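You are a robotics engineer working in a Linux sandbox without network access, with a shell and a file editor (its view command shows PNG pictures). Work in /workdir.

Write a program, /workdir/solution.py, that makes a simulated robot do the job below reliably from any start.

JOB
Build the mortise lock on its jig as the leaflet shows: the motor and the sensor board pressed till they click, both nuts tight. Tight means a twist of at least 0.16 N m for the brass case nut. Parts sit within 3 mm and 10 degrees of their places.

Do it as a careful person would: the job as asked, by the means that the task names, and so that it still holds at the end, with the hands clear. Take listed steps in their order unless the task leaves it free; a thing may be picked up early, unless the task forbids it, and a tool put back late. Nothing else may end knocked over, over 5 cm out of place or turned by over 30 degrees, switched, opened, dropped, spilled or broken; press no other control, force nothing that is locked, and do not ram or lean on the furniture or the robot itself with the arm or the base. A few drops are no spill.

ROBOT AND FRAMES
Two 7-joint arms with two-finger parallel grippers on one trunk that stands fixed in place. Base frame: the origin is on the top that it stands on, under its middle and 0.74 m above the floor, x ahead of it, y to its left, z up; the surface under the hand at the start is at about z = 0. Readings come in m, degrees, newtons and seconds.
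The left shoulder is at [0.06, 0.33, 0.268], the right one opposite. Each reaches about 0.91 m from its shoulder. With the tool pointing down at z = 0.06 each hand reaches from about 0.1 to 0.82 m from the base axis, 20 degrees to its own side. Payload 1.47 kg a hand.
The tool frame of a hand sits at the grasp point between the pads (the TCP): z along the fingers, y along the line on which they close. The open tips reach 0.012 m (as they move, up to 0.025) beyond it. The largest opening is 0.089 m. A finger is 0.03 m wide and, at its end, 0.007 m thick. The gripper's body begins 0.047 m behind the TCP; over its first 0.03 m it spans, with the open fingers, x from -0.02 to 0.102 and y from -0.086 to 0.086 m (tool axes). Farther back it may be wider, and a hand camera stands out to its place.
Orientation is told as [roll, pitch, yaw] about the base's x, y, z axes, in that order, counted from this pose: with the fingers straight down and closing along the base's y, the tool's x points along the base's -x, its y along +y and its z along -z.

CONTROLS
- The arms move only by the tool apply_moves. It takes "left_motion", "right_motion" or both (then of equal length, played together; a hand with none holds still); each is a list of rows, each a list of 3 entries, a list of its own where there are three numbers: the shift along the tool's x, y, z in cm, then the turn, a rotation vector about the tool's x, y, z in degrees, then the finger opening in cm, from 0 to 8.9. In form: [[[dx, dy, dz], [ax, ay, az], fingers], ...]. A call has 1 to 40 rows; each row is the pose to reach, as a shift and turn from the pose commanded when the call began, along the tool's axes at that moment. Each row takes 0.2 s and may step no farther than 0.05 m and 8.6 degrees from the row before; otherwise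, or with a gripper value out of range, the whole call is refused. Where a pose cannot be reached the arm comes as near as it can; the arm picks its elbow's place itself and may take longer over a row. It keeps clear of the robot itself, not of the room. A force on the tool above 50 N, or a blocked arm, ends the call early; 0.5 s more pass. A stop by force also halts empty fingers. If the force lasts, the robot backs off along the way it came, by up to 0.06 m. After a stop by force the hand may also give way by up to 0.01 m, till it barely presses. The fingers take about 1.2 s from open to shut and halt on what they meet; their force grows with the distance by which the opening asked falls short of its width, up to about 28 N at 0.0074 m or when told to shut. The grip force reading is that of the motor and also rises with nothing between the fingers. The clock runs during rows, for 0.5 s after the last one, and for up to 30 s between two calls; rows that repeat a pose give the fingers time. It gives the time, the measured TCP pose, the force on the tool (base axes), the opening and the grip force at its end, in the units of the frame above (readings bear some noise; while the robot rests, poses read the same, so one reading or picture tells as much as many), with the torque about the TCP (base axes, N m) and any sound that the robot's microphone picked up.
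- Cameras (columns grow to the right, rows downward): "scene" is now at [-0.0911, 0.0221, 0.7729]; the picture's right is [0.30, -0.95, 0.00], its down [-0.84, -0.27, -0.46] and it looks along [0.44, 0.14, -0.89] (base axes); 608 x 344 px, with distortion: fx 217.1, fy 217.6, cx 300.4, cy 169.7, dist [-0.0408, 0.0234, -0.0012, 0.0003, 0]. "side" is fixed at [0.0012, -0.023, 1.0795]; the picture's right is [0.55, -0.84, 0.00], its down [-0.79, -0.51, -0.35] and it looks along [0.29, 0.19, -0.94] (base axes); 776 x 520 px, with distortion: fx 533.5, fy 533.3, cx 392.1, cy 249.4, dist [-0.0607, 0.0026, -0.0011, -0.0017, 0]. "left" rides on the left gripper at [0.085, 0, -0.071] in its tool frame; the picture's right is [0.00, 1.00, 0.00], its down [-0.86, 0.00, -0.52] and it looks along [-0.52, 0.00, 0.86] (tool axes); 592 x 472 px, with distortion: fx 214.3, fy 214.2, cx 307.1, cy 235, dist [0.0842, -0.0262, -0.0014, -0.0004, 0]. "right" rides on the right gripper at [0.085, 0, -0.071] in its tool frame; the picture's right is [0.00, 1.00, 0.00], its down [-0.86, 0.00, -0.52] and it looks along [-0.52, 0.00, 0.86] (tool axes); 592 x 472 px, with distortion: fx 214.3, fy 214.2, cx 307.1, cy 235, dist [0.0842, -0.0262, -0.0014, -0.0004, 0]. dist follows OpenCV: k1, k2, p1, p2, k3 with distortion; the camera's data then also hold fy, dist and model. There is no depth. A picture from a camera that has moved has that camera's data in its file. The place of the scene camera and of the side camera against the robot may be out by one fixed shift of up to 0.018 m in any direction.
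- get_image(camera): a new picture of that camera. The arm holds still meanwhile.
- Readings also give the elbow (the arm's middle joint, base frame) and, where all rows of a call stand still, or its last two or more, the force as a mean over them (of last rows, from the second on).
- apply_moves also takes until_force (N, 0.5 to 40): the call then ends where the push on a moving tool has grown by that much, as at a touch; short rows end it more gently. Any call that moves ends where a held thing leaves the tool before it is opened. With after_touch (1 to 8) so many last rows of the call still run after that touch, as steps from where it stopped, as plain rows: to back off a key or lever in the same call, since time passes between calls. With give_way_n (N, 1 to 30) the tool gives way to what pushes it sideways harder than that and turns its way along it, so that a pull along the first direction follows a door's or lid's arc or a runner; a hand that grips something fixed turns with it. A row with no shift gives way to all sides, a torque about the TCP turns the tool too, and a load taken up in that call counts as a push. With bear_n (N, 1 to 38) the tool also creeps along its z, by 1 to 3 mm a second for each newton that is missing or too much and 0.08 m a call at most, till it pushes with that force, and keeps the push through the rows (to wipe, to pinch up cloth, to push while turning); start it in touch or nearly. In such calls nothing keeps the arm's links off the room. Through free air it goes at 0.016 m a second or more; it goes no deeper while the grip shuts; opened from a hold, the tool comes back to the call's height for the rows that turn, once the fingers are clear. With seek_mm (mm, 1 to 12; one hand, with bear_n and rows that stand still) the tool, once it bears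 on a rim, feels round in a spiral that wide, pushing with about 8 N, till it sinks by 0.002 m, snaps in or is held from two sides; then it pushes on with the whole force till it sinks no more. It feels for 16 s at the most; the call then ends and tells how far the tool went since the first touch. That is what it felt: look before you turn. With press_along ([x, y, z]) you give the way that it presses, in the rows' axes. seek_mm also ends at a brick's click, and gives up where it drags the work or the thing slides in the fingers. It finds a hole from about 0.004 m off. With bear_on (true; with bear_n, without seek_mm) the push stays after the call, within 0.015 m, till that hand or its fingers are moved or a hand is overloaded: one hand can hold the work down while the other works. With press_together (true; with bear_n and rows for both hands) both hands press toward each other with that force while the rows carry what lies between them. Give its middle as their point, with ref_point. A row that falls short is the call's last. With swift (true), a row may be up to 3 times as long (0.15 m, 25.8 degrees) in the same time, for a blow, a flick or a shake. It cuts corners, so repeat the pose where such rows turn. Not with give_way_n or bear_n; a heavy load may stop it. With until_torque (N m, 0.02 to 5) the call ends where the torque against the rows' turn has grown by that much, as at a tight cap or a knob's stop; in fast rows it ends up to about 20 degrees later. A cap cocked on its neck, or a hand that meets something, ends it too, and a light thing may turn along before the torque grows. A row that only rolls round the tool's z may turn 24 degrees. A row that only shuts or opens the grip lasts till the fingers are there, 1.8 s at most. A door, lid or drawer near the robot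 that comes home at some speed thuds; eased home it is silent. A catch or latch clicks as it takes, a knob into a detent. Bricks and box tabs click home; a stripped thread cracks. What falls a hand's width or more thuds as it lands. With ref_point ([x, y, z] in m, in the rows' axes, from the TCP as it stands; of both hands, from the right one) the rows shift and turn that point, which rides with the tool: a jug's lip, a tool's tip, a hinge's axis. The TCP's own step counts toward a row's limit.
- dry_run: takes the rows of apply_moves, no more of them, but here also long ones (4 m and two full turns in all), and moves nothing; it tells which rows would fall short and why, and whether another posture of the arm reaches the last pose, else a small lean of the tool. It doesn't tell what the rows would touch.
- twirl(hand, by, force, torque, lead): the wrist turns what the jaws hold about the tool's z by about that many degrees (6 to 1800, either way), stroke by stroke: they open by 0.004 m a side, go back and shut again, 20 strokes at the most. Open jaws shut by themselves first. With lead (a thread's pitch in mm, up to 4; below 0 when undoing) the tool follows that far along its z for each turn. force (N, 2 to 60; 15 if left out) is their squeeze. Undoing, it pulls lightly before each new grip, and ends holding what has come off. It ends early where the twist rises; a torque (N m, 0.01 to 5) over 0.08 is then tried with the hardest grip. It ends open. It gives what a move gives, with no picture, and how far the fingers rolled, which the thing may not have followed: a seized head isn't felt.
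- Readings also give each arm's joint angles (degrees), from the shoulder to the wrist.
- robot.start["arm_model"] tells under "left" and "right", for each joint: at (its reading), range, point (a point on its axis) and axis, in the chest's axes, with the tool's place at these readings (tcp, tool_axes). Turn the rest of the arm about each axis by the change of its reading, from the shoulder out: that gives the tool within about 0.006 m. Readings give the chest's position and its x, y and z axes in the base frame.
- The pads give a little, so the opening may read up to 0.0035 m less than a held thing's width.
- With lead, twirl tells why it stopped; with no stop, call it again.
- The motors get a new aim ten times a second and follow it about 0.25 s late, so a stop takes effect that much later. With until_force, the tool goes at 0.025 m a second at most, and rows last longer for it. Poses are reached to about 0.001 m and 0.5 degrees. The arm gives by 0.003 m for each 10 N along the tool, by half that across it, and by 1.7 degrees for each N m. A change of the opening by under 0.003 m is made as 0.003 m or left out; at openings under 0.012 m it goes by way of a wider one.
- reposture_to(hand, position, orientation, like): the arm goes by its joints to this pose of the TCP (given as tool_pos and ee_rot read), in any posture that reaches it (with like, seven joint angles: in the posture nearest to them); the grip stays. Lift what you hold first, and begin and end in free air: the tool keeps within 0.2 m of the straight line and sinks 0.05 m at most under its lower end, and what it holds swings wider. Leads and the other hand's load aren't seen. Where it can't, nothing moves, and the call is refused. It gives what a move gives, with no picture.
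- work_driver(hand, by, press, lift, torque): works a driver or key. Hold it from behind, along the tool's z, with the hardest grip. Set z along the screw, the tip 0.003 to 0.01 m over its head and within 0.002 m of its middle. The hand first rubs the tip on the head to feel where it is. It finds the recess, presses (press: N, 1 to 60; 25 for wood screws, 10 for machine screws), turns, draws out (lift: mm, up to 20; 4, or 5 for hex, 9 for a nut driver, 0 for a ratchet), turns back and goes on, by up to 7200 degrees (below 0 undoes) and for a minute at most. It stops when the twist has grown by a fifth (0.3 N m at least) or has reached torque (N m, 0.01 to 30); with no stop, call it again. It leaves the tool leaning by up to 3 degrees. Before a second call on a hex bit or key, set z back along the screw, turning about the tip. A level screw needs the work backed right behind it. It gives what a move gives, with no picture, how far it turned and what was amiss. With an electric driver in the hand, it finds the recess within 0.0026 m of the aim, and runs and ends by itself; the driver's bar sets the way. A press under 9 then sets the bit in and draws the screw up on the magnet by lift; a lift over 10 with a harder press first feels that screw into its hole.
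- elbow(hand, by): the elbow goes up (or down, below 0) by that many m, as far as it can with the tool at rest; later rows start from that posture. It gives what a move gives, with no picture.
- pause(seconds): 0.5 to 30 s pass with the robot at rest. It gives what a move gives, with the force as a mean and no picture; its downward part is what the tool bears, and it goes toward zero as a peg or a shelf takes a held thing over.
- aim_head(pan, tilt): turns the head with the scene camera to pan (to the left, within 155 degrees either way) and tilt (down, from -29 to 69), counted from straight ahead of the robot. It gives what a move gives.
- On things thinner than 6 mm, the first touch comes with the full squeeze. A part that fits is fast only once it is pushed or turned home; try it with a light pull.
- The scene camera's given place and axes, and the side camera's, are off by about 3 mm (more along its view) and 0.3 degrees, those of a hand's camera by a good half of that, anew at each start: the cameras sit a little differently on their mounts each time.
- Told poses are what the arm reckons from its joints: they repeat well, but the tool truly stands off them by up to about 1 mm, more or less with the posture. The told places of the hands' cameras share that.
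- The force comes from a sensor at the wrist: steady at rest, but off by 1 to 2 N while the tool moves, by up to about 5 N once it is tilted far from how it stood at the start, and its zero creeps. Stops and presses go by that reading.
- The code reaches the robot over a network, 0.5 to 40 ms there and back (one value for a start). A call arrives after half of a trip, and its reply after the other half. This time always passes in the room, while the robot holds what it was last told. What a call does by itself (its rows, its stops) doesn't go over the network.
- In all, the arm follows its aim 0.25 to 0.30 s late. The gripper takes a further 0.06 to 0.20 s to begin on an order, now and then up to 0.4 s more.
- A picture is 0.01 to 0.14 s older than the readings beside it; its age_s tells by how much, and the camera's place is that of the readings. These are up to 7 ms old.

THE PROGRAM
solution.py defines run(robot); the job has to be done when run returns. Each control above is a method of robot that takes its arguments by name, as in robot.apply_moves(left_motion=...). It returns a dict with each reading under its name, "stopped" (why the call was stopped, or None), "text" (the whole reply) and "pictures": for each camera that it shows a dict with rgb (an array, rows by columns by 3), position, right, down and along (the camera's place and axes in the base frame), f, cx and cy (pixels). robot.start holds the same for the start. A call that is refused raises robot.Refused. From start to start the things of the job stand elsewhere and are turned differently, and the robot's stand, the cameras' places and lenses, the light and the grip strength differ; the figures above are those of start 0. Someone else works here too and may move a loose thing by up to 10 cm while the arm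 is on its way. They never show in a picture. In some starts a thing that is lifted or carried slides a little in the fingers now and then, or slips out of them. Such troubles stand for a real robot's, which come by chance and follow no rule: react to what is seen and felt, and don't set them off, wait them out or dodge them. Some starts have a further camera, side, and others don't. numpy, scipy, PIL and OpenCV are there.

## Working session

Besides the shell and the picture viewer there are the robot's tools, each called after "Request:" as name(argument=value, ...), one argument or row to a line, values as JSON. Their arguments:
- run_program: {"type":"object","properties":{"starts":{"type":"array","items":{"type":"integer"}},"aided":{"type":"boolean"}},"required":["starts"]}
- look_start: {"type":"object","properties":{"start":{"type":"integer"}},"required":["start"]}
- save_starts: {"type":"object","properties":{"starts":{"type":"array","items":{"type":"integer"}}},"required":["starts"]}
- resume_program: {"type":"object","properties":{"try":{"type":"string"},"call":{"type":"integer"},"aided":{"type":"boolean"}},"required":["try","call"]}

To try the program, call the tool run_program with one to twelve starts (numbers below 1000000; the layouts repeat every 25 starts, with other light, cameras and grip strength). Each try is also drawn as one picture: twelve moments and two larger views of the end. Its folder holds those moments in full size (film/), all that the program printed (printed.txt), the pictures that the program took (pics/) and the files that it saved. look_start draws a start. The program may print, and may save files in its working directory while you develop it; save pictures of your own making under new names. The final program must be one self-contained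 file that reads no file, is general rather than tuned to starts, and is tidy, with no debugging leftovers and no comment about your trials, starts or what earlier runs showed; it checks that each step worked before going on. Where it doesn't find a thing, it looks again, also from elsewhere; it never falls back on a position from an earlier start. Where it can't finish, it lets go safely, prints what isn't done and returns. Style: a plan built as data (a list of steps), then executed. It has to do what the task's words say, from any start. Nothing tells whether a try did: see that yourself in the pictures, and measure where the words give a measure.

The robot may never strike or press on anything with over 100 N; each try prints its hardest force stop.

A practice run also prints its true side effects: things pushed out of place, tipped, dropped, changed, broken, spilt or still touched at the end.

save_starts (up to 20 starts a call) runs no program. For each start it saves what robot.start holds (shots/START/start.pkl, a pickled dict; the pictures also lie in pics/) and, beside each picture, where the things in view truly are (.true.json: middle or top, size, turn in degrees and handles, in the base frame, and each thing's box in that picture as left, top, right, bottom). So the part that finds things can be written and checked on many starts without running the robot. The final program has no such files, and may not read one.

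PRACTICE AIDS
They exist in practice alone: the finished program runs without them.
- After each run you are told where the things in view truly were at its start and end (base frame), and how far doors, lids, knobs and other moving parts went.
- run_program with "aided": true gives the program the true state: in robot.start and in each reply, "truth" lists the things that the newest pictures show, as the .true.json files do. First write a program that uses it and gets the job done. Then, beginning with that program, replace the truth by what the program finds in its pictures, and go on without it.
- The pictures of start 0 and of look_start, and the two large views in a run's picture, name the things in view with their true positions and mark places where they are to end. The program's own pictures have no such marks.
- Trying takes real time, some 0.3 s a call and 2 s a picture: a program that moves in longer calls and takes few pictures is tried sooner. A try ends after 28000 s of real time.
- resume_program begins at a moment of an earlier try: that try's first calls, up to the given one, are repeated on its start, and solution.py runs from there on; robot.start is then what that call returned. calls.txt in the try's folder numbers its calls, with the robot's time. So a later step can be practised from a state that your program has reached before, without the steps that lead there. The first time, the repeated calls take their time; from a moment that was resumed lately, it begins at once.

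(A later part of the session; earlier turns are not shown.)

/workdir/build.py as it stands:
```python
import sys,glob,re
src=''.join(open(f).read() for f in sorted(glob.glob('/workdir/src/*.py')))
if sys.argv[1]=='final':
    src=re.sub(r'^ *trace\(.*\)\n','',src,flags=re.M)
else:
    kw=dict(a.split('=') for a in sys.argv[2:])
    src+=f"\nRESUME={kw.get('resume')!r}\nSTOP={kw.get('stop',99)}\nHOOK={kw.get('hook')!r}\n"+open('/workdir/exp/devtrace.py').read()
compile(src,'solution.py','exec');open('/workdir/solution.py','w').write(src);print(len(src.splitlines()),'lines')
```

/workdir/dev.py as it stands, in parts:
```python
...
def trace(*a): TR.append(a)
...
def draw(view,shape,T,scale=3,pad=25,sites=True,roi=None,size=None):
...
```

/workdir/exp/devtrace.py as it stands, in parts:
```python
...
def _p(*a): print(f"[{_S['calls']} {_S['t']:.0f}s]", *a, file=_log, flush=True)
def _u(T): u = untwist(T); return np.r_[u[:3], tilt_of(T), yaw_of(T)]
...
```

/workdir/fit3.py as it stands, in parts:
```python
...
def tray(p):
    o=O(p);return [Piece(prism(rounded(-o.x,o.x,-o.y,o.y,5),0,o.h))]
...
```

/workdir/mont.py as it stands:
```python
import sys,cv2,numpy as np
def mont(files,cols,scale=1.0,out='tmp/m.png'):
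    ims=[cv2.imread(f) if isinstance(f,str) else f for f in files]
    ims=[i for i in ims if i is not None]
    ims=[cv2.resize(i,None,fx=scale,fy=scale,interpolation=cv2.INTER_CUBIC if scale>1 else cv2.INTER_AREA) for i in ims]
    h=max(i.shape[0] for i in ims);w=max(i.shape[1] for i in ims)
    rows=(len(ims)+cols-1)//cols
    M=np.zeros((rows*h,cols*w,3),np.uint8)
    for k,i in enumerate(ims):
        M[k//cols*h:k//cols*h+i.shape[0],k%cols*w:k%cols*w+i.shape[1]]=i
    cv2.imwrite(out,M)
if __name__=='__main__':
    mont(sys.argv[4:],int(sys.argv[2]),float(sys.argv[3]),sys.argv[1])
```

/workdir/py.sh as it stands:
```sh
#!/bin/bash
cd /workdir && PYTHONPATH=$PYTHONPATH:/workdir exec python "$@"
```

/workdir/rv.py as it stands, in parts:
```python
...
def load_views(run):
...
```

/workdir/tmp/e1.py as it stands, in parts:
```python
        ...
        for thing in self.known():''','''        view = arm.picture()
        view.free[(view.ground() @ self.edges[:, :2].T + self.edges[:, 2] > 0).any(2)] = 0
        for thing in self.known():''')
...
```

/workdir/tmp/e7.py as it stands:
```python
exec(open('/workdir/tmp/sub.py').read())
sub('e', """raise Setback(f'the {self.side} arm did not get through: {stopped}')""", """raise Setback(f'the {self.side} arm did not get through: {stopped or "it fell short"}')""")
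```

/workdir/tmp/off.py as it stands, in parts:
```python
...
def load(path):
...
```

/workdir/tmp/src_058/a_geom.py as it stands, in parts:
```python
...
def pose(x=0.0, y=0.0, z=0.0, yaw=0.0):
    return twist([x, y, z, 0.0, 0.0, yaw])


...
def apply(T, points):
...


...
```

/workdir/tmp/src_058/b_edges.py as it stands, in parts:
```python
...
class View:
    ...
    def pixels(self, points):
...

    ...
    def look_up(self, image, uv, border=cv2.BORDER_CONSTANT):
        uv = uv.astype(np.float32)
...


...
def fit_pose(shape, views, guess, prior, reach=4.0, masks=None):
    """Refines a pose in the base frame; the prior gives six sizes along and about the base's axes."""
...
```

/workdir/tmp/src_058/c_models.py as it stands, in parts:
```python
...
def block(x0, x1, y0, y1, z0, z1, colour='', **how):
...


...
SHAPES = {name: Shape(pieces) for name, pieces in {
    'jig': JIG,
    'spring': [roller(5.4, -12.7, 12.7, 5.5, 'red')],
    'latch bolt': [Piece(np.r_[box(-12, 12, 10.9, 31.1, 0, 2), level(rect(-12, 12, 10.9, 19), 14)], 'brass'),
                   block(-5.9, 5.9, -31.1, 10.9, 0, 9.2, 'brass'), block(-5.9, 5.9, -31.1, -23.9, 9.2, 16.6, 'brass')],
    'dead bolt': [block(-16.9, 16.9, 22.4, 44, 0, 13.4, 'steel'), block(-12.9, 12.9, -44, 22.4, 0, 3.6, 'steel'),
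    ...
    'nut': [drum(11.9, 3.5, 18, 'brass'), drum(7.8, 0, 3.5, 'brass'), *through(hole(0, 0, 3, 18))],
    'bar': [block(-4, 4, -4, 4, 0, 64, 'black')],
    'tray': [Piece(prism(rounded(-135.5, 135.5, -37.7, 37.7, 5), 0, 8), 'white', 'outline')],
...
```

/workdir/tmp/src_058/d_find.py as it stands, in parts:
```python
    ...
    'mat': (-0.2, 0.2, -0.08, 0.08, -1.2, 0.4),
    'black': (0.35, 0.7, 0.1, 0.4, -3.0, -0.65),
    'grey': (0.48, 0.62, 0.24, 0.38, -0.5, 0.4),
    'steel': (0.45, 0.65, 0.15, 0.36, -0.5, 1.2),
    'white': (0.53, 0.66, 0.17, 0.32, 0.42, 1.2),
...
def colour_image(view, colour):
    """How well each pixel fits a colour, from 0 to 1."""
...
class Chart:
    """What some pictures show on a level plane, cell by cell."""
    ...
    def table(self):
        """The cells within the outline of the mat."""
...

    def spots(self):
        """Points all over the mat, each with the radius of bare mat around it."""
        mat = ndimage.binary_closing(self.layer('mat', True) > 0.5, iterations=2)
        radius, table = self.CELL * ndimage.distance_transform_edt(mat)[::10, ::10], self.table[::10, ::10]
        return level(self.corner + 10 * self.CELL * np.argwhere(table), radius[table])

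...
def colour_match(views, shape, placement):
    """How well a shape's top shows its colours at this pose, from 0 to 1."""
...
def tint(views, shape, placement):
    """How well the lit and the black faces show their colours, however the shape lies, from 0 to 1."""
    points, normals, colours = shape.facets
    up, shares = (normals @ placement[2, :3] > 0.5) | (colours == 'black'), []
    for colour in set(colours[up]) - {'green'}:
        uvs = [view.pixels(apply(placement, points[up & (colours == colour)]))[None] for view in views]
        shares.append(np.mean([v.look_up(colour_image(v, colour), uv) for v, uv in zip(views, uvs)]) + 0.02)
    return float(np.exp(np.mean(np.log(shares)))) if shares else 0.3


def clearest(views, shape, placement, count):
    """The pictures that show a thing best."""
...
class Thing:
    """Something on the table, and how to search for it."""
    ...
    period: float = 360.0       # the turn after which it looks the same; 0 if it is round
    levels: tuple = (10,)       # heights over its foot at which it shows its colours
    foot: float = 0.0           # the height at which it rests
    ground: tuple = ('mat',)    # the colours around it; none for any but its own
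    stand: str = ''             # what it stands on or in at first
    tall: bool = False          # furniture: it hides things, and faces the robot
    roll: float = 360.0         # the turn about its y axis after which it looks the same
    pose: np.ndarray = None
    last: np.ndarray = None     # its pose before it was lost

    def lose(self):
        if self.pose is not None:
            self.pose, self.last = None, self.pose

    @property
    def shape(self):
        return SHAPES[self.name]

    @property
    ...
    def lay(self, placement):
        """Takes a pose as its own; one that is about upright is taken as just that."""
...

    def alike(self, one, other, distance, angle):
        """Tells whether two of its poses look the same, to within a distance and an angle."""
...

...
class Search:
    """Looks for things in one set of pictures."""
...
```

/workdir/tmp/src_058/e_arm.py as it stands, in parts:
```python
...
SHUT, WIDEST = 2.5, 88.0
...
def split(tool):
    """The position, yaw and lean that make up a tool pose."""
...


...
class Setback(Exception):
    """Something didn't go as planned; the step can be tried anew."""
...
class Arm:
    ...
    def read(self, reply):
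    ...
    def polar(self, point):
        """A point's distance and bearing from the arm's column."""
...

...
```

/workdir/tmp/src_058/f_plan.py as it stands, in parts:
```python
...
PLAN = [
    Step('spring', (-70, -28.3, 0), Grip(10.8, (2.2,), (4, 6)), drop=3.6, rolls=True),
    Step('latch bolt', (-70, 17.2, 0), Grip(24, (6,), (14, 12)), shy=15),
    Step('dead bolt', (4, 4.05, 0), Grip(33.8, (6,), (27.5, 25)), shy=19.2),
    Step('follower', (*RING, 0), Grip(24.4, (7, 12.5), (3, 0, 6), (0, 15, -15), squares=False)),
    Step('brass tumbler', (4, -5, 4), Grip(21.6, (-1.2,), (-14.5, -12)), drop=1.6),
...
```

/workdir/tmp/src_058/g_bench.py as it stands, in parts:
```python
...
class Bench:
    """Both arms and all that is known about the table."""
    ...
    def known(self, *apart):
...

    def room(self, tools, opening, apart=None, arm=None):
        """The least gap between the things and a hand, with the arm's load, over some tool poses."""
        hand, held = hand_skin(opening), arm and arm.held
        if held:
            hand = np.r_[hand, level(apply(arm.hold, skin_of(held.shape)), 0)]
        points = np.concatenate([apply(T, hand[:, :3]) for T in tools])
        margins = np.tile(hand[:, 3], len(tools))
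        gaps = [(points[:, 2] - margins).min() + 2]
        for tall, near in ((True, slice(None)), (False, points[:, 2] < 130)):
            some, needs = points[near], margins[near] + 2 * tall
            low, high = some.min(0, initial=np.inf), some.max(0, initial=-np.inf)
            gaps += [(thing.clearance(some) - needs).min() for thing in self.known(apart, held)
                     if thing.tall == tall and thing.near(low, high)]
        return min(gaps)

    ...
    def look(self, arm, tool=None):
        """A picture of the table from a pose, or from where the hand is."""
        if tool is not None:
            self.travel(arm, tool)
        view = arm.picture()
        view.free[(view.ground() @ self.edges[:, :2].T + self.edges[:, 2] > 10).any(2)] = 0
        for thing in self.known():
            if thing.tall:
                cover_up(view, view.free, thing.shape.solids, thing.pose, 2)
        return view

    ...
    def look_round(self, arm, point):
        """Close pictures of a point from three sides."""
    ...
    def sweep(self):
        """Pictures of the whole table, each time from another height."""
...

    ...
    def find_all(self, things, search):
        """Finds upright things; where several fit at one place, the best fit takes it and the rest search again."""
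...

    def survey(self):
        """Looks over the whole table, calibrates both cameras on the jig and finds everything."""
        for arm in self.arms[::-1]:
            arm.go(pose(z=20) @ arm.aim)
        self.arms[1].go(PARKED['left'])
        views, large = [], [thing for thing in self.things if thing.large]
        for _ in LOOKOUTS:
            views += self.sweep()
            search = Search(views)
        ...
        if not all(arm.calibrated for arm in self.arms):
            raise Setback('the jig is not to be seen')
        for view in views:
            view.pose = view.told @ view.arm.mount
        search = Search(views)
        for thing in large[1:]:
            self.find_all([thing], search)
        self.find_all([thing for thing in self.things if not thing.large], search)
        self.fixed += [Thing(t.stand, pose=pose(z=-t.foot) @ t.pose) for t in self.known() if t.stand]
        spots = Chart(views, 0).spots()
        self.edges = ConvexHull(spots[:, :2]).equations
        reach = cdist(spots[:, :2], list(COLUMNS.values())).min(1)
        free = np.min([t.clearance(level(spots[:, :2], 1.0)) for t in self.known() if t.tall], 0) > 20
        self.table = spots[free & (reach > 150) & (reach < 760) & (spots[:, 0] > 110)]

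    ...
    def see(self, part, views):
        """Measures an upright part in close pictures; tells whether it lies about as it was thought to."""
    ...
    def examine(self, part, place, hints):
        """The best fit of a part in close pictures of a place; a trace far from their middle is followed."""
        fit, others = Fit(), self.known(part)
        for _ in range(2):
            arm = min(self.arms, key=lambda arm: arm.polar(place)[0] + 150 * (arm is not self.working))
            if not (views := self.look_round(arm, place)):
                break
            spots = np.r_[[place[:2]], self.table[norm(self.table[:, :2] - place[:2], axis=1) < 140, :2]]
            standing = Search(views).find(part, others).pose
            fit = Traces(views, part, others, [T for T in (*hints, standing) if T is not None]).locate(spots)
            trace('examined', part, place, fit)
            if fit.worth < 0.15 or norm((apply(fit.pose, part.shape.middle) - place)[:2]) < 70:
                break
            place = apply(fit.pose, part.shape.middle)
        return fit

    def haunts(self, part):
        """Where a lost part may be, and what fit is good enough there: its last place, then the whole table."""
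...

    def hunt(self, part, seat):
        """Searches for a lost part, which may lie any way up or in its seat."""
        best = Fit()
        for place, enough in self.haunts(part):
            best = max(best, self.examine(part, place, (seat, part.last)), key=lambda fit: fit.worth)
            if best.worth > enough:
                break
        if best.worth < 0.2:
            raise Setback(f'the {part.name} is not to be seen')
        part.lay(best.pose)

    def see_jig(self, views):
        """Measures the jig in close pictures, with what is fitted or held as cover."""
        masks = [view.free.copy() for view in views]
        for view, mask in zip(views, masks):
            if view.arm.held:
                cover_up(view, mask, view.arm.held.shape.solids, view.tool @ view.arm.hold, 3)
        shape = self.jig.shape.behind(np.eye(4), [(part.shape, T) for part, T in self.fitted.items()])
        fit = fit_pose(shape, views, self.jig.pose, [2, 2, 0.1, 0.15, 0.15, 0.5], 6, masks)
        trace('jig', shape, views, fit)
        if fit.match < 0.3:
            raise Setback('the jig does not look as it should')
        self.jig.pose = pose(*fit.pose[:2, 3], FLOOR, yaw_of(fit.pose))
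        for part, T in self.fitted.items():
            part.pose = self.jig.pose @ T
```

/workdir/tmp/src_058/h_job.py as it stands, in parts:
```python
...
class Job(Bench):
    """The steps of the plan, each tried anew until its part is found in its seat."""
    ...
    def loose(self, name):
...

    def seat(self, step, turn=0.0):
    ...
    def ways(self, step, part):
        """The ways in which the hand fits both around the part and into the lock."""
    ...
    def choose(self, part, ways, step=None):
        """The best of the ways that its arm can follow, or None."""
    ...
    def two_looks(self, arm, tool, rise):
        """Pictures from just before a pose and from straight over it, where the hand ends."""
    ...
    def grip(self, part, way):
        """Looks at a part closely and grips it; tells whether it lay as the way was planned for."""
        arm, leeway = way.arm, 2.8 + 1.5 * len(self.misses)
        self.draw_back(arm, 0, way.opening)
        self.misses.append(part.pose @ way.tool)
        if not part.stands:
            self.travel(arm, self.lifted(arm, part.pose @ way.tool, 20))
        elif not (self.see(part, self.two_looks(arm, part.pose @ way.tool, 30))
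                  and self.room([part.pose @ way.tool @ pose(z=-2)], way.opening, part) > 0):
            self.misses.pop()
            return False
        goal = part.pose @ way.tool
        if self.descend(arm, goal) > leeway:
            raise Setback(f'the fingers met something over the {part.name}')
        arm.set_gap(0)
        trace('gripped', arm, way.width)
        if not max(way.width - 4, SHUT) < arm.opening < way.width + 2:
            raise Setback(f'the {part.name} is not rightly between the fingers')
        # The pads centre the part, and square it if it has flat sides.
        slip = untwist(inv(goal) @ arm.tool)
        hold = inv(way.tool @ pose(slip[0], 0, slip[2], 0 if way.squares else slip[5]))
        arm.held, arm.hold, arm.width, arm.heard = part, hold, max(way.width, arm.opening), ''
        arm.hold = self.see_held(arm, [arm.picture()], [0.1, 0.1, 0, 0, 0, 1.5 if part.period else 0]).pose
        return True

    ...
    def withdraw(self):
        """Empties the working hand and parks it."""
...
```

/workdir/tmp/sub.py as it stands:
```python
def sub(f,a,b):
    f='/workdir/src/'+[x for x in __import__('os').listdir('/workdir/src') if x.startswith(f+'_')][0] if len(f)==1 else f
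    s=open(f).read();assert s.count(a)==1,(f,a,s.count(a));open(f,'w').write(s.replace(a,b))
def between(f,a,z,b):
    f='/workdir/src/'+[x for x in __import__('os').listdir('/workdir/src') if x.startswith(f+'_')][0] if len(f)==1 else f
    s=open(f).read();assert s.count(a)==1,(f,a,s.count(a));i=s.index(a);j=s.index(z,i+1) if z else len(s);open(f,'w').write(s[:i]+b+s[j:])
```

```bash
cd /workdir; cat > tmp/b4.py <<'EOF'
import sys
exec(open('/workdir/dev.py').read())
import json,os
# all hand pictures of final runs: the bar's place from the run's truth is not needed, the tray socket is fitted
from rv import load_views
import re
out=[]
bar=SHAPES['bar']
for d in sorted(os.path.dirname(f) for f in glob.glob('/workdir/runs/0[2-6]*/views.pkl')):
    t=open(d+'/trace.txt').read()
    m=re.findall(r'cand bar \[(.*?)\] \[(.*?)\]',t.split('=====')[0])
    if not m or len(glob.glob(d+'/pics/*.png'))<20: continue
    best=max(m,key=lambda a:np.prod(np.array(a[0].split(),float)[1:]));x,y,yaw=map(float,best[1].split());T=pose(x,y,8,yaw)
    V=load_views(d.split('/')[-1])[1:]
    mounts={v.arm.side:v.m['mount'] for v in V if not np.allclose(v.m['mount'],np.eye(4))}
    first=[v for v in V if v.m['step']=='bar'][:2]
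    for tag,vs in (('survey',V[:17]),('close',first)):
        for v in vs: v.pose=v.told@mounts.get(v.arm.side,np.eye(4))
        vs=clearest(vs,bar,T,3)
        if not vs: continue
        F=fit_pose(bar,vs,T,[2,2,0,0,0,3],4).pose
        for v in vs:
            colour_image(v,'mat')
            P=np.c_[np.random.uniform(-2.5,2.5,(100,2)),np.random.uniform(22,62,100)]
            uv=v.pixels(apply(F,P))[None];ok=v.look_up(v.free,uv)[0]>0
            out.append((d.split('/')[-1],tag,np.array([v.look_up(x.astype(np.float32),uv)[0][ok] for x in v.colours['measures']]).T))
pickle.dump(out,open('tmp/b4.pkl','wb'))
for tag in ('survey','close'):
    M=np.concatenate([o for _,t,o in out if t==tag]);print(tag,len(M))
    for lo,hi in ((-4,-1.6),(-1.6,-1.2),(-1.2,-0.8),(-0.8,-0.5),(-0.5,-0.2),(-0.2,2)):
        s=M[(M[:,2]>lo)&(M[:,2]<=hi)]
        if len(s): print(lo,hi,len(s),np.percentile(s[:,0],[2,10,50,90,98]),np.percentile(s[:,1],[2,10,50,90,98]))
EOF
./py.sh tmp/b4.py; ls tmp/val*.py; sed -n 1,40p tmp/val6.py | cut -c1-220
```

```text
survey 2700
-4 -1.6 128 [-0.24 -0.14  0.14  0.35  0.44] [-0.27 -0.12 -0.05  0.03  0.1 ]
-1.6 -1.2 328 [-0.06  0.14  0.42  0.54  0.6 ] [-0.06 -0.02  0.08  0.27  0.35]
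-1.2 -0.8 549 [0.2  0.4  0.48 0.59 0.62] [0.08 0.1  0.15 0.3  0.36]
-0.8 -0.5 1021 [0.44 0.51 0.59 0.62 0.64] [0.12 0.17 0.21 0.27 0.32]
-0.5 -0.2 475 [0.49 0.54 0.59 0.63 0.68] [0.13 0.16 0.19 0.21 0.3 ]
-0.2 2 199 [0.08 0.5  0.62 0.66 0.67] [0.03 0.17 0.2  0.35 0.38]
close 1600
-4 -1.6 36 [-0.13  0.26  0.47  0.51  0.58] [0.01 0.1  0.25 0.33 0.4 ]
-1.6 -1.2 279 [0.29 0.32 0.38 0.52 0.58] [0.04 0.08 0.11 0.23 0.31]
-1.2 -0.8 252 [0.16 0.38 0.51 0.57 0.63] [0.03 0.11 0.23 0.36 0.37]
-0.8 -0.5 340 [0.45 0.47 0.56 0.61 0.63] [0.14 0.16 0.2  0.35 0.37]
-0.5 -0.2 183 [0.1  0.21 0.56 0.61 0.64] [0.03 0.07 0.16 0.36 0.38]
-0.2 2 510 [0.52 0.54 0.61 0.63 0.64] [0.13 0.16 0.21 0.27 0.39]
tmp/val1.py
tmp/val2.py
tmp/val3.py
tmp/val4.py
tmp/val5.py
tmp/val6.py
# can every rest of every part be brought upright?
from rv import *
import time,sys
job,_=load_job(sorted(glob.glob('runs/021_start1/state_*'))[0])
for t in job.things:
    if not t.large or t.name=='cover': t.pose=None
seen=set()
for part in job.things:
    if part.name in seen or (part.large and part.name!='cover') or (len(sys.argv)>1 and part.name not in sys.argv[1:]): continue
    seen.add(part.name);step=next(s for s in PLAN if s.part==part.name);done=[]
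    for rest,tilt in zip(part.shape.rests,part.rest_tilts):
        if any(part.alike(rest,r,2,5) or (not part.period and abs(tilt-t2)<3) or (part.name in('follower',) and abs(tilt-t2)<3) for r,t2 in done): continue
        done.append((rest,tilt));cur=rest;out=f'{part.name:15}{tilt:4.0f}';t0=time.time()
        for k in range(4):
            part.foot=0;part.lay(pose(380,-120,0,30)@cur)
            if tilt_of(part.pose)<1: break
            W=job.rough_ways(part)
            if not W: out+=' NO WAY';break
            w=W[0];c,cur,rel=best_rest(part,w.tool,w.width)
            out+=f' -> {tilt_of(part.righted(cur)):3.0f} (c {w.cost:.1f} w {w.width:.0f} lean {180-tilt_of(part.pose@w.tool):.0f}/{180-tilt_of(rel@w.tool):.0f} tip {np.degrees(np.arccos(np.clip(rel[2,:3]@cur[2,:3],-1,1))
        print(out,f'{time.time()-t0:.0f}s',flush=True)
    part.pose=None
```

```bash
cd /workdir; cat > tmp/b5.py <<'EOF'
import pickle,numpy as np,collections
np.set_printoptions(precision=2,suppress=True,linewidth=200)
out=pickle.load(open('tmp/b4.pkl','rb'))
def fit(M,r):
    r=np.reshape(r,(3,2));return np.exp(-sum(((m-np.clip(m,*q))/s)**2 for m,q,s in zip(M.T,r,(0.12,0.1,0.25)))).mean()
for r in ((0.35,0.7,0.1,0.4,-3,-0.65),(0.25,0.7,0,0.4,-3,-0.65),(0.25,0.7,0,0.4,-3,-0.5),(0.25,0.7,0,0.4,-3,-0.35)):
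    for tag,f in (('survey',np.mean),('close',np.max)):
        d=collections.defaultdict(list)
        for run,t,M in out:
            if t==tag: d[run].append(fit(M,r))
        print(r,tag,np.array([f(v) for v in d.values()]))
EOF
python tmp/b5.py; sed -n 1,30p tmp/val5.py | cut -c1-200; sed -n 1,30p tmp/hv.py | cut -c1-200
```

```text
(0.35, 0.7, 0.1, 0.4, -3, -0.65) survey [0.7  0.79 0.72 0.78 0.83 0.6  0.69 0.79 0.35]
(0.35, 0.7, 0.1, 0.4, -3, -0.65) close [0.18 1.   0.99 0.06 0.95 0.82 0.96 0.96]
(0.25, 0.7, 0, 0.4, -3, -0.65) survey [0.78 0.79 0.74 0.81 0.83 0.69 0.7  0.79 0.53]
(0.25, 0.7, 0, 0.4, -3, -0.65) close [0.2  1.   0.99 0.06 1.   0.86 0.96 1.  ]
(0.25, 0.7, 0, 0.4, -3, -0.5) survey [0.89 0.94 0.84 0.87 0.94 0.72 0.8  0.94 0.58]
(0.25, 0.7, 0, 0.4, -3, -0.5) close [0.23 1.   1.   0.06 1.   0.87 0.99 1.  ]
(0.25, 0.7, 0, 0.4, -3, -0.35) survey [0.96 0.95 0.95 0.93 0.96 0.75 0.91 0.94 0.67]
(0.25, 0.7, 0, 0.4, -3, -0.35) close [0.28 1.   1.   0.07 1.   0.87 1.   1.  ]
# slides: false alarms on stored held pictures, and detection of simulated ones
from rv import *
import sys,collections
res=[]
for run in sys.argv[1:]:
    V=load_views(run);states=sorted(glob.glob(f'runs/{run}/state_*'))
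    pics=[pickle.load(open(s,'rb'))['pics'] for s in states]+[len(V)-1];done=collections.Counter()
    for s,a,b in zip(states,pics,pics[1:]):
        job,step=load_job(s);vs=V[a+1:b+1]
        part=next(t for t in job.things if t.name==step.part and t not in job.fitted)
        if part.pose is None or len(vs)<5 or not vs[2].m['held'] or not vs[4].m['held'] or done[part.name]>1: continue
        done[part.name]+=1
        G=vs[2].tool@vs[2].m['hold'];G[2,3]=part.foot if abs(G[2,3]-part.foot)<3 else 0
        arm=[x for x in job.arms if x.side==vs[2].arm.side][0];arm.held,arm.hold=part,inv(vs[2].tool)@G
        H=arm.hold=job.see_held(arm,vs[2],[0.1,0.1,0,0,0,1.5 if part.period else 0]).pose;mid=apply(H,part.shape.middle)*[0,0,1];row=[]
        for dz,dp in ((0,0),(1.5,0),(3,0),(6,0),(0,5),(2,-12)):
            arm.hold=inv(about(mid,[0,0,dz,0,dp,0]))@H;TR.clear();alarm=False;job.slides=0
            try: job.watch_hold(arm,vs[4])
            except Setback: alarm=True
            f,g,px=TR[-1][2:];e=apply(arm.hold,part.shape.middle)-apply(H,part.shape.middle)
            row.append((alarm,f.match,g.match,px,e[0],e[2],tilt_of(inv(H)@arm.hold)))
        res.append((run,part.name,np.array(row,float)))
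pickle.dump(res,open(f'tmp/val5_{sys.argv[1]}.pkl','wb'))
from dev import *
out=pickle.load(open('runs/026_start0/hand.pkl','rb'))
ims=[]
for k in (0,9,2,3,4,9,10,11):
    roll,tool,op,p=out[k];v=View(p);S=3
    # resample on the plane through the tool axis that faces the camera
    eye=v.pose[:3,3];z=tool[:3,2];side=np.cross(z,eye-tool[:3,3]);side/=norm(side)
    a=np.arange(-115,115,1/S)[:,None];b=np.arange(-215,35,1/S)[None]
    P=tool[:3,3]+a[...,None]*side+b[...,None]*z
    im=v.look_up(v.rgb,v.pixels(P))[:,:,::-1].astype(np.uint8).copy()
    im=np.clip(255*(im/255.)**0.7,0,255).astype(np.uint8)
    pieces=[(apply(tool@T,bb),) for T in finger_poses(op) for bb,_,_ in FINGER]+[(apply(tool,bb),) for bb,_,_ in PALM]
    n=np.cross(side,z)
    for (pts,) in pieces:
        r=pts-eye;q=eye+r*(((tool[:3,3]-eye)@n)/(r@n))[:,None]-tool[:3,3]
        uv=np.c_[(q@z+215)*S,(q@side+115)*S].astype(np.int32)
        cv2.polylines(im,[cv2.convexHull(uv)],True,(255,0,255),1,cv2.LINE_AA)
    cv2.putText(im,f'{roll} {op:.0f}',(5,20),0,0.7,(0,255,255),2);ims.append(im)
cv2.imwrite('tmp/hand_a.jpg',np.vstack([np.hstack(ims[0:2]),np.hstack(ims[2:4])]))
cv2.imwrite('tmp/hand_b.jpg',np.vstack([np.hstack(ims[4:6]),np.hstack(ims[6:8])]))
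cv2.imwrite('tmp/hand_a.jpg',cv2.resize(np.vstack([np.hstack([ims[0],ims[1],ims[6]]),np.hstack([ims[2],ims[3],ims[7]])]),None,fx=.5,fy=.5,interpolation=cv2.INTER_AREA))
print(len(FINGER_SKIN),len(PALM_SKIN))
```

```bash
cd /workdir; cat > tmp/e.py <<'EOF'
exec(open('/workdir/tmp/sub.py').read())
sub('d',"""    'black': (0.35, 0.7, 0.1, 0.4, -3.0, -0.65),
""","""    'black': (0.35, 0.7, 0.1, 0.4, -3.0, -0.65),
    'gloss': (0.25, 0.7, 0.0, 0.4, -3.0, -0.5),     # black that mirrors the mat or the tray
""")
sub('d',"""(colours == 'black'), []""","""np.isin(colours, ('black', 'gloss')), []""")
sub('c',"""block(-4, 4, -4, 4, 0, 64, 'black')""","""block(-4, 4, -4, 4, 0, 64, 'gloss')""")
EOF
python tmp/e.py; cat > tmp/b6.py <<'EOF'
from rv import *
import re
bar=SHAPES['bar'];ims=[]
for d in sorted(os.path.dirname(f) for f in glob.glob('/workdir/runs/0[2-6]*/views.pkl')):
    t=open(d+'/trace.txt').read()
    m=re.findall(r'see bar m (\S+) c (\S+) \[(.*?)\]',t)
    if not m or len(glob.glob(d+'/pics/*.png'))<5: continue
    V=load_views(d.split('/')[-1])[1:]
    vs=[v for v in V if v.m['step']=='bar'][:2]
    if len(vs)<2: continue
    x,y,z,_,yaw=map(float,m[-1][2].split());T=pose(x,y,z,yaw)
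    print(d.split('/')[-1],[a[:2] for a in m],np.array([tint([v],bar,T) for v in vs]),tint(vs,bar,T),colour_match(vs,bar,T))
    for v in vs:
        im=draw(v,bar,T,size=200,pad=15,sites=False); ims.append(cv2.copyMakeBorder(im,0,201-im.shape[0],0,201-im.shape[1],0) if im.shape[0]>10 else np.zeros((201,201,3),np.uint8))
ims+= [ims[0]*0]*(-len(ims)%8)
cv2.imwrite('tmp/b6.png',np.vstack([np.hstack(ims[i:i+8]) for i in range(0,len(ims),8)]))
EOF
./py.sh tmp/b6.py
```

```text
041_start18 [('0.70', '0.49'), ('0.71', '0.45'), ('0.75', '0.52')] [0.66 0.71] 0.6849258542060852 0.8574602797224715
041_start20 [('0.64', '0.46')] [0.44 0.61] 0.5272859930992126 0.799234338708826
041_start22 [('0.62', '0.41')] [0.34 0.63] 0.4851321578025818 0.6659734571302259
047_start41 [('0.65', '0.51'), ('0.71', '0.48'), ('0.83', '0.21')] [0.46 0.09] 0.2751340866088867 0.33759150633940826
047_start45 [('0.65', '0.43')] [0.53 0.58] 0.5507165789604187 0.8607761279956715
047_start46 [('0.46', '0.49'), ('0.65', '0.47'), ('0.73', '0.41')] [0.51 0.66] 0.5890284180641174 0.7797913422455659
047_start47 [('0.70', '0.47')] [0.53 0.59] 0.5643077492713928 0.8158187866210938
047_start70 [('0.66', '0.42')] [0.6  0.59] 0.5919619798660278 0.8612633782464105
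```

View /workdir/tmp/b6.png

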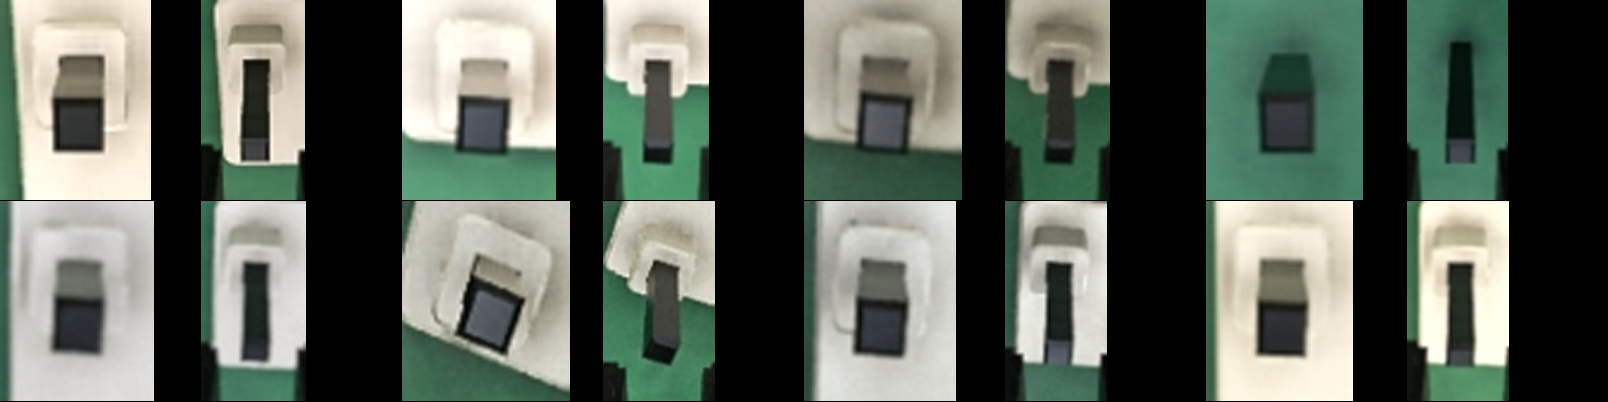

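```bash
cd /workdir; cat > tmp/e.py <<'EOF'
exec(open('/workdir/tmp/sub.py').read())
sub('d','''    def spots(self):
        """Points all over the mat''','''    def edges(self):
        """Lines that run just inside the outline of the mat."""
        return ConvexHull(self.corner + self.CELL * np.argwhere(self.table)).equations + [0, 0, 3]

    def spots(self):
        """Points all over the mat''')
sub('g',"self.edges[:, 2] > 10).any(2)]","self.edges[:, 2] > 0).any(2)]")
sub('g','''        self.fixed += [Thing(t.stand, pose=pose(z=-t.foot) @ t.pose) for t in self.known() if t.stand]
        spots = Chart(views, 0).spots()
        self.edges = ConvexHull(spots[:, :2]).equations
''','''        chart = Chart(views, 0)
        self.edges, spots = chart.edges(), chart.spots()
        for views in self.second_looks():
            self.find_all(self.missing(), Search(views))
        self.fixed += [Thing(t.stand, pose=pose(z=-t.foot) @ t.pose) for t in self.known() if t.stand]
''')
sub('g','''    def survey(self):''','''    def second_looks(self):
        """More pictures as long as something is missing: close ones of the tray's ends, then of the whole table."""
        for end in ([90, 0, 0], [-90, 0, 0]) if self.tray.pose is not None else ():
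            if any(thing.stand for thing in self.missing()):
                place = apply(self.tray.pose, end)
                yield self.look_round(self.handiest(place), place)
        if self.missing():
            yield self.sweep()

    def survey(self):''')
sub('g','''    def room(self, tools''','''    def missing(self):
        return [thing for thing in self.things if thing.pose is None]

    def handiest(self, place):
        return min(self.arms, key=lambda arm: arm.polar(place)[0] + 150 * (arm is not self.working))

    def room(self, tools''')
sub('g','''            arm = min(self.arms, key=lambda arm: arm.polar(place)[0] + 150 * (arm is not self.working))
            if not (views := self.look_round(arm, place)):''','''            if not (views := self.look_round(self.handiest(place), place)):''')
between('g','    def hunt(self','    def see_jig','''    def hunt(self, part, seat):
        """Searches for a lost part, which may lie any way up or in its seat; where it was missed, it is doubted."""
        best, belief = None, 0.0
        for place, enough in self.haunts(part):
            if (fit := self.examine(part, place, (seat, part.last))).worth > 0.2:
                trust = 0.7 ** sum(part.alike(fit.pose, blank, 20, 180) for blank in part.blanks)
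                if fit.worth * trust > belief:
                    best, belief = fit.pose, fit.worth * trust
            if belief > enough:
                break
        if best is None:
            raise Setback(f'the {part.name} is not to be seen')
        part.lay(best)

''')
sub('d','''    last: np.ndarray = None     # its pose before it was lost
''','''    last: np.ndarray = None     # its pose before it was lost
    blanks: tuple = ()          # poses in which it seemed to lie when the fingers shut on nothing
''')
sub('h','''        if not max(way.width - 4, SHUT) < arm.opening < way.width + 2:
''','''        if arm.opening < SHUT:
            part.blanks += (part.pose,)
        if not max(way.width - 4, SHUT) < arm.opening < way.width + 2:
''')
EOF
python tmp/e.py; grep -n "def alike" -A5 src/d_find.py; grep -n "^def apply" -A4 src/a_geom.py; python build.py dev stop=0
```

```text
238:    def alike(self, one, other, distance, angle):
239-        """Tells whether two of its poses look the same, to within a distance and an angle."""
240-        turns = np.einsum('ij,nij->n', one[:3, :3], (other @ self.twins)[:, :3, :3])
241-        return (norm(apply(one, self.shape.middle) - apply(other, self.shape.middle)) < distance
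242-                and turns.max() > 1 + 2 * np.cos(np.radians(angle)))
243-
52:def apply(T, points):
53-    return np.asarray(points, float) @ T[:3, :3].T + T[:3, 3]
54-
55-
56-def wrap(angle, period=360.0):
2255 lines
```

```bash
cd /workdir; cat > tmp/hook124.py <<'EOF'
_sl = Bench.second_looks
def _second(self):
    for t in self.things:
        if t.name in ('bar', 'brass tumbler', 'spring', 'black gear'):
            _p('forget', t.name, None if t.pose is None else _u(t.pose)); t.pose = None
    yield from _sl(self)
Bench.second_looks = _second
def _run(robot):
    job = Job(robot); job.survey()
    _p('fixed', [t.name for t in job.fixed], len(job.edges))
    for name in ('bar', 'black gear'):
        bar = job.loose(name); bar.pose = None
        job.hunt(bar, job.seat(PLAN0[-1])); _p('RESULT', name, _u(bar.pose), bar.foot, bar.stands)
    bar = job.loose('bar'); job.step, job.part = PLAN0[-1], bar
    way = job.choose(bar, job.ways(PLAN0[-1], bar), PLAN0[-1])
    _p('seen', job.see(bar, job.two_looks(way.arm, bar.pose @ way.tool, 30)))
    job.withdraw()
PLAN0 = list(PLAN)
EOF
python build.py dev hook=/workdir/tmp/hook124.py
```

```text
2255 lines
```

Request:
run_program(
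  starts=[124],
)

```text
start 124: the program ran to its end; ended at 396 s after 325 calls; force stops 0; side effects: none; picture: runs/061_start124/film.png
truly, at the start (base frame, m): brass latch bolt middle [0.486, 0.587, 0.009], turned 65.0 degrees; red bolt spring middle [0.421, 0.637, 0.006], turned -113.0 degrees; bronze follower middle [0.473, 0.48, 0.01], turned -87.0 degrees; steel dead bolt middle [0.426, 0.196, 0.009], turned 105.0 degrees; brass tumbler plate middle [0.328, 0.344, 0.018], turned -92.0 degrees; blue tumbler plate middle [0.329, 0.396, 0.018], turned -92.0 degrees; copper tumbler plate middle [0.331, 0.448, 0.018], turned -92.0 degrees; large white gear middle [0.32, -0.033, 0.008], turned -154.0 degrees; small black gear middle [0.248, -0.151, 0.008], turned -145.0 degrees; yellow spacer sleeve middle [0.167, 0.211, 0.01], turned 126.0 degrees; mortise case cover middle [0.508, -0.127, 0.014], turned -167.0 degrees; square handle bar middle [0.353, 0.571, 0.04], turned -92.0 degrees; brass case nut middle [0.326, -0.097, 0.009], turned 48.0 degrees; brass case nut middle [0.191, 0.006, 0.009], turned -139.0 degrees; worm drive motor middle [0.445, 0.087, 0.008], turned 77.0 degrees; bolt sensor board middle [0.215, -0.249, 0.008], turned 104.0 degrees
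truly, at the end (base frame, m): brass latch bolt middle [0.486, 0.587, 0.009], turned 65.0 degrees; red bolt spring middle [0.421, 0.637, 0.006], turned -113.0 degrees; bronze follower middle [0.473, 0.48, 0.01], turned -87.0 degrees; steel dead bolt middle [0.426, 0.196, 0.009], turned 105.0 degrees; brass tumbler plate middle [0.328, 0.344, 0.018], turned -92.0 degrees; blue tumbler plate middle [0.329, 0.396, 0.018], turned -92.0 degrees; copper tumbler plate middle [0.331, 0.448, 0.018], turned -92.0 degrees; large white gear middle [0.32, -0.033, 0.008], turned -154.0 degrees; small black gear middle [0.248, -0.151, 0.008], turned -145.0 degrees; yellow spacer sleeve middle [0.167, 0.211, 0.01], turned 126.0 degrees; yellow spacer sleeve middle [0.119, 0.417, 0.01], turned 88.0 degrees; mortise case cover middle [0.508, -0.127, 0.014], turned -167.0 degrees; square handle bar middle [0.353, 0.571, 0.04], turned -92.0 degrees; brass case nut middle [0.326, -0.097, 0.009], turned 48.0 degrees; brass case nut middle [0.191, 0.006, 0.009], turned -139.0 degrees; worm drive motor middle [0.445, 0.087, 0.008], turned 77.0 degrees
```

```bash
cd /workdir; grep -v "play\|dry" runs/061_start124/trace.txt | awk '/calibrated right/{f=1} f' | grep "bar\|forget\|fixed\|RESULT\|seen\|examined\|Error\|Trace\|found spring\|found brass\|found black\|end" | sed 's/  */ /g' | cut -c1-200; cat runs/061_start124/printed.txt
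```

```text
[90 105s] cand bar [0.5 0.64 0.4 ] [351.36 572.71 86.7 ]
[90 105s] cand bar [0.5 0.24 0. ] [307.16 338.15 -88.57]
[90 105s] cand bar [0.44 0.45 0.41] [354.17 572.04 40.23]
[90 105s] cand bar [0.43 0.64 0.39] [351.36 572.71 -3.31]
[90 105s] cand bar [0.26 0.33 0.14] [342.96 322.01 2.53]
[90 105s] cand bar [0.24 0.34 0.15] [344.96 321.45 34.74]
[90 105s] found spring (0.419, 0.81, array([421.19, 637.31, 0. , 0. , 67.52]))
[90 105s] found brass tumbler (0.324, 0.59, array([327.11, 343.6 , 16. , 0. , -91.63]))
[90 105s] found black gear (0.238, 0.63, array([ 246.84, -151.57, 0. , 0. , 0. ]))
[90 105s] found bar (0.083, 0.64, array([351.36, 572.71, 8. , 0. , 86.7 ]))
[90 105s] forget brass tumbler [327.11 343.6 16. 0. -91.63]
[90 105s] forget bar [351.36 572.71 8. 0. 86.7 ]
[90 105s] forget spring [421.19 637.31 0. 0. 67.52]
[90 105s] forget black gear [ 246.84 -151.57 0. 0. 0. ]
[105 140s] cand bar [0.95 0.35 0.78] [352.21 574.15 87.87]
[105 140s] cand bar [0.95 0.51 0.97] [353.16 570.76 -1.38]
[105 140s] cand bar [0.89 0.38 0.98] [353.55 569.84 32.54]
[105 140s] found bar (0.242, 0.51, array([353.16, 570.76, 8. , 0. , -1.38]))
[105 140s] found spring (0.19, 0.64, array([421.22, 636.18, -0. , 0. , 66.13]))
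[105 140s] found brass tumbler (0.043, 0.48, array([340.45, 344.15, 16. , 0. , -2.33]))
[105 140s] found black gear 0.0
[165 202s] found black gear (0.29, 0.64, array([ 246.81, -151.8 , 0. , 0. , -0. ]))
[165 202s] fixed ['column', 'column', 'pole', 'pedestal', 'pedestal', 'pedestal', 'socket'] 37
[236 276s] cand bar [0.86 0.56 0.98] [353.47 570.48 -0.68]
[236 276s] cand bar [0.82 0.56 0.98] [353.47 570.48 89.3 ]
[236 276s] cand bar [0.65 0.22 0.64] [343.27 581.85 32.99]
[236 276s] cand bar [0.61 0.29 0.64] [360.99 562.64 13.49]
[236 276s] cand bar [0.6 0.3 0.65] [346.48 579.47 0.16]
[236 276s] cand bar [0.53 0.28 0.65] [360.54 561.84 0.81]
[236 276s] examined bar [351.72 573.83 28. ] worth 0.34 m 0.67 s 0.80 c 0.71 sh 0.96 su 0.80 [353.33 570.31 5.88 0.37 178.47] TRUE [] next [0.18, 0.18]
[236 276s] RESULT bar [353.34 570.52 5.88 0. 178.47] 5.88142758218914 True
[308 366s] examined black gear [ 247.72 -150.17 4. ] worth 0.60 m 0.70 s 1.18 c 0.72 sh 1.56 su 0.97 [ 247.44 -151.23 0.73 0.53 56.71] TRUE [] next [0.18, 0.18]
[308 366s] RESULT black gear [ 247.5 -151.27 0. 0. 56.71] 0.0 True
[320 391s] cand bar [0.69 0.75 0.83] [353.42 570.1 177.76]
[320 391s] cand bar [0.69 0.64 0.94] [353.37 568.78 86.49]
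[320 391s] cand bar [0.62 0.75 0.83] [353.42 570.1 -2.16]
[320 391s] see bar m 0.75 c 0.61 [353.42 570.1 5.88 0. 177.77] d [-0. -0. 0. -0. -0. 0.01] 
[320 391s] seen True
[325 396s] end cpu 89 mem 673
```

```bash
cd /workdir; cat > tmp/e.py <<'EOF'
exec(open('/workdir/tmp/sub.py').read())
between('g','    def second_looks(self','    def survey','''    def second_look(self):
        """More pictures for what is missing: of the whole table, and close ones of the tray if it belongs there."""
        views = self.sweep()
        if self.tray.pose is not None and any(thing.stand for thing in self.missing()):
            for end in apply(self.tray.pose, [[90, 0, 0], [-90, 0, 0]]):
                views += self.look_round(self.handiest(end), end)
        return views

''')
sub('g','''        for views in self.second_looks():
            self.find_all(self.missing(), Search(views))
''','''        if self.missing():
            self.find_all(self.missing(), Search(self.second_look()))
''')
EOF
python tmp/e.py
cat > tmp/hook124.py <<'EOF'
_missing = Bench.missing
def _m(self):
    if not _S.get('forgot'):
        _S['forgot'] = 1
        for t in self.things:
            if t.name in ('bar', 'brass tumbler', 'copper tumbler', 'spring', 'black gear', 'sleeve', 'nut'):
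                _p('forget', t.name, None if t.pose is None else _u(t.pose)); t.pose = None
    return _missing(self)
Bench.missing = _m
EOF
python build.py dev stop=0 hook=/workdir/tmp/hook124.py
```

```text
2254 lines
```

Request:
run_program(
  starts=[124,41],
)

```text
start 124: the program ran to its end; ended at 211 s after 178 calls; force stops 0; side effects: none; picture: runs/062_start124/film.png
truly, at the start (base frame, m): brass latch bolt middle [0.486, 0.587, 0.009], turned 65.0 degrees; red bolt spring middle [0.421, 0.637, 0.006], turned -113.0 degrees; bronze follower middle [0.473, 0.48, 0.01], turned -87.0 degrees; steel dead bolt middle [0.426, 0.196, 0.009], turned 105.0 degrees; brass tumbler plate middle [0.328, 0.344, 0.018], turned -92.0 degrees; blue tumbler plate middle [0.329, 0.396, 0.018], turned -92.0 degrees; copper tumbler plate middle [0.331, 0.448, 0.018], turned -92.0 degrees; large white gear middle [0.32, -0.033, 0.008], turned -154.0 degrees; small black gear middle [0.248, -0.151, 0.008], turned -145.0 degrees; yellow spacer sleeve middle [0.167, 0.211, 0.01], turned 126.0 degrees; mortise case cover middle [0.508, -0.127, 0.014], turned -167.0 degrees; square handle bar middle [0.353, 0.571, 0.04], turned -92.0 degrees; brass case nut middle [0.326, -0.097, 0.009], turned 48.0 degrees; brass case nut middle [0.191, 0.006, 0.009], turned -139.0 degrees; worm drive motor middle [0.445, 0.087, 0.008], turned 77.0 degrees; bolt sensor board middle [0.215, -0.249, 0.008], turned 104.0 degrees
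truly, at the end (base frame, m): brass latch bolt middle [0.486, 0.587, 0.009], turned 65.0 degrees; red bolt spring middle [0.421, 0.637, 0.006], turned -113.0 degrees; bronze follower middle [0.473, 0.48, 0.01], turned -87.0 degrees; steel dead bolt middle [0.426, 0.196, 0.009], turned 105.0 degrees; brass tumbler plate middle [0.328, 0.344, 0.018], turned -92.0 degrees; blue tumbler plate middle [0.329, 0.396, 0.018], turned -92.0 degrees; copper tumbler plate middle [0.331, 0.448, 0.018], turned -92.0 degrees; large white gear middle [0.32, -0.033, 0.008], turned -154.0 degrees; small black gear middle [0.248, -0.151, 0.008], turned -145.0 degrees; yellow spacer sleeve middle [0.167, 0.211, 0.01], turned 126.0 degrees; yellow spacer sleeve middle [0.119, 0.417, 0.01], turned 88.0 degrees; mortise case cover middle [0.508, -0.127, 0.014], turned -167.0 degrees; square handle bar middle [0.353, 0.571, 0.04], turned -92.0 degrees; brass case nut middle [0.326, -0.097, 0.009], turned 48.0 degrees; brass case nut middle [0.191, 0.006, 0.009], turned -139.0 degrees; worm drive motor middle [0.445, 0.087, 0.008], turned 77.0 degrees

start 41: the program ran to its end; ended at 203 s after 178 calls; force stops 0; side effects: none; picture: runs/062_start41/film.png
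truly, at the start (base frame, m): brass latch bolt middle [0.277, 0.464, 0.009], turned 31.0 degrees; red bolt spring middle [0.184, 0.443, 0.006], turned 111.0 degrees; bronze follower middle [0.204, 0.291, 0.01], turned -146.0 degrees; steel dead bolt middle [0.249, 0.608, 0.009], turned 116.0 degrees; brass tumbler plate middle [0.443, 0.312, 0.018], turned -88.0 degrees; blue tumbler plate middle [0.441, 0.364, 0.018], turned -88.0 degrees; copper tumbler plate middle [0.439, 0.416, 0.018], turned -88.0 degrees; large white gear middle [0.408, -0.066, 0.008], turned -99.0 degrees; small black gear middle [0.075, 0.015, 0.008], turned -62.0 degrees; yellow spacer sleeve middle [0.365, 0.552, 0.01], turned -138.0 degrees; yellow spacer sleeve middle [0.453, 0.455, 0.018], turned -86.0 degrees; mortise case cover middle [0.339, -0.264, 0.014], turned -80.0 degrees; square handle bar middle [0.453, 0.541, 0.04], turned -88.0 degrees; brass case nut middle [0.407, 0.212, 0.009], turned 115.0 degrees; brass case nut middle [0.587, -0.09, 0.009], turned 148.0 degrees; worm drive motor middle [0.376, 0.014, 0.008], turned -89.0 degrees
truly, at the end (base frame, m): brass latch bolt middle [0.277, 0.464, 0.009], turned 31.0 degrees; red bolt spring middle [0.184, 0.443, 0.006], turned 111.0 degrees; bronze follower middle [0.204, 0.291, 0.01], turned -146.0 degrees; steel dead bolt middle [0.249, 0.608, 0.009], turned 116.0 degrees; brass tumbler plate middle [0.443, 0.312, 0.018], turned -88.0 degrees; blue tumbler plate middle [0.441, 0.364, 0.018], turned -88.0 degrees; copper tumbler plate middle [0.439, 0.416, 0.018], turned -88.0 degrees; large white gear middle [0.408, -0.066, 0.008], turned -99.0 degrees; small black gear middle [0.075, 0.015, 0.008], turned -62.0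 degrees; yellow spacer sleeve middle [0.365, 0.552, 0.01], turned -138.0 degrees; yellow spacer sleeve middle [0.453, 0.455, 0.018], turned -86.0 degrees; mortise case cover middle [0.339, -0.264, 0.014], turned -80.0 degrees; square handle bar middle [0.453, 0.541, 0.04], turned -88.0 degrees; brass case nut middle [0.407, 0.212, 0.009], turned 115.0 degrees; brass case nut middle [0.587, -0.09, 0.009], turned 148.0 degrees; worm drive motor middle [0.376, 0.014, 0.008], turned -89.0 degrees
```

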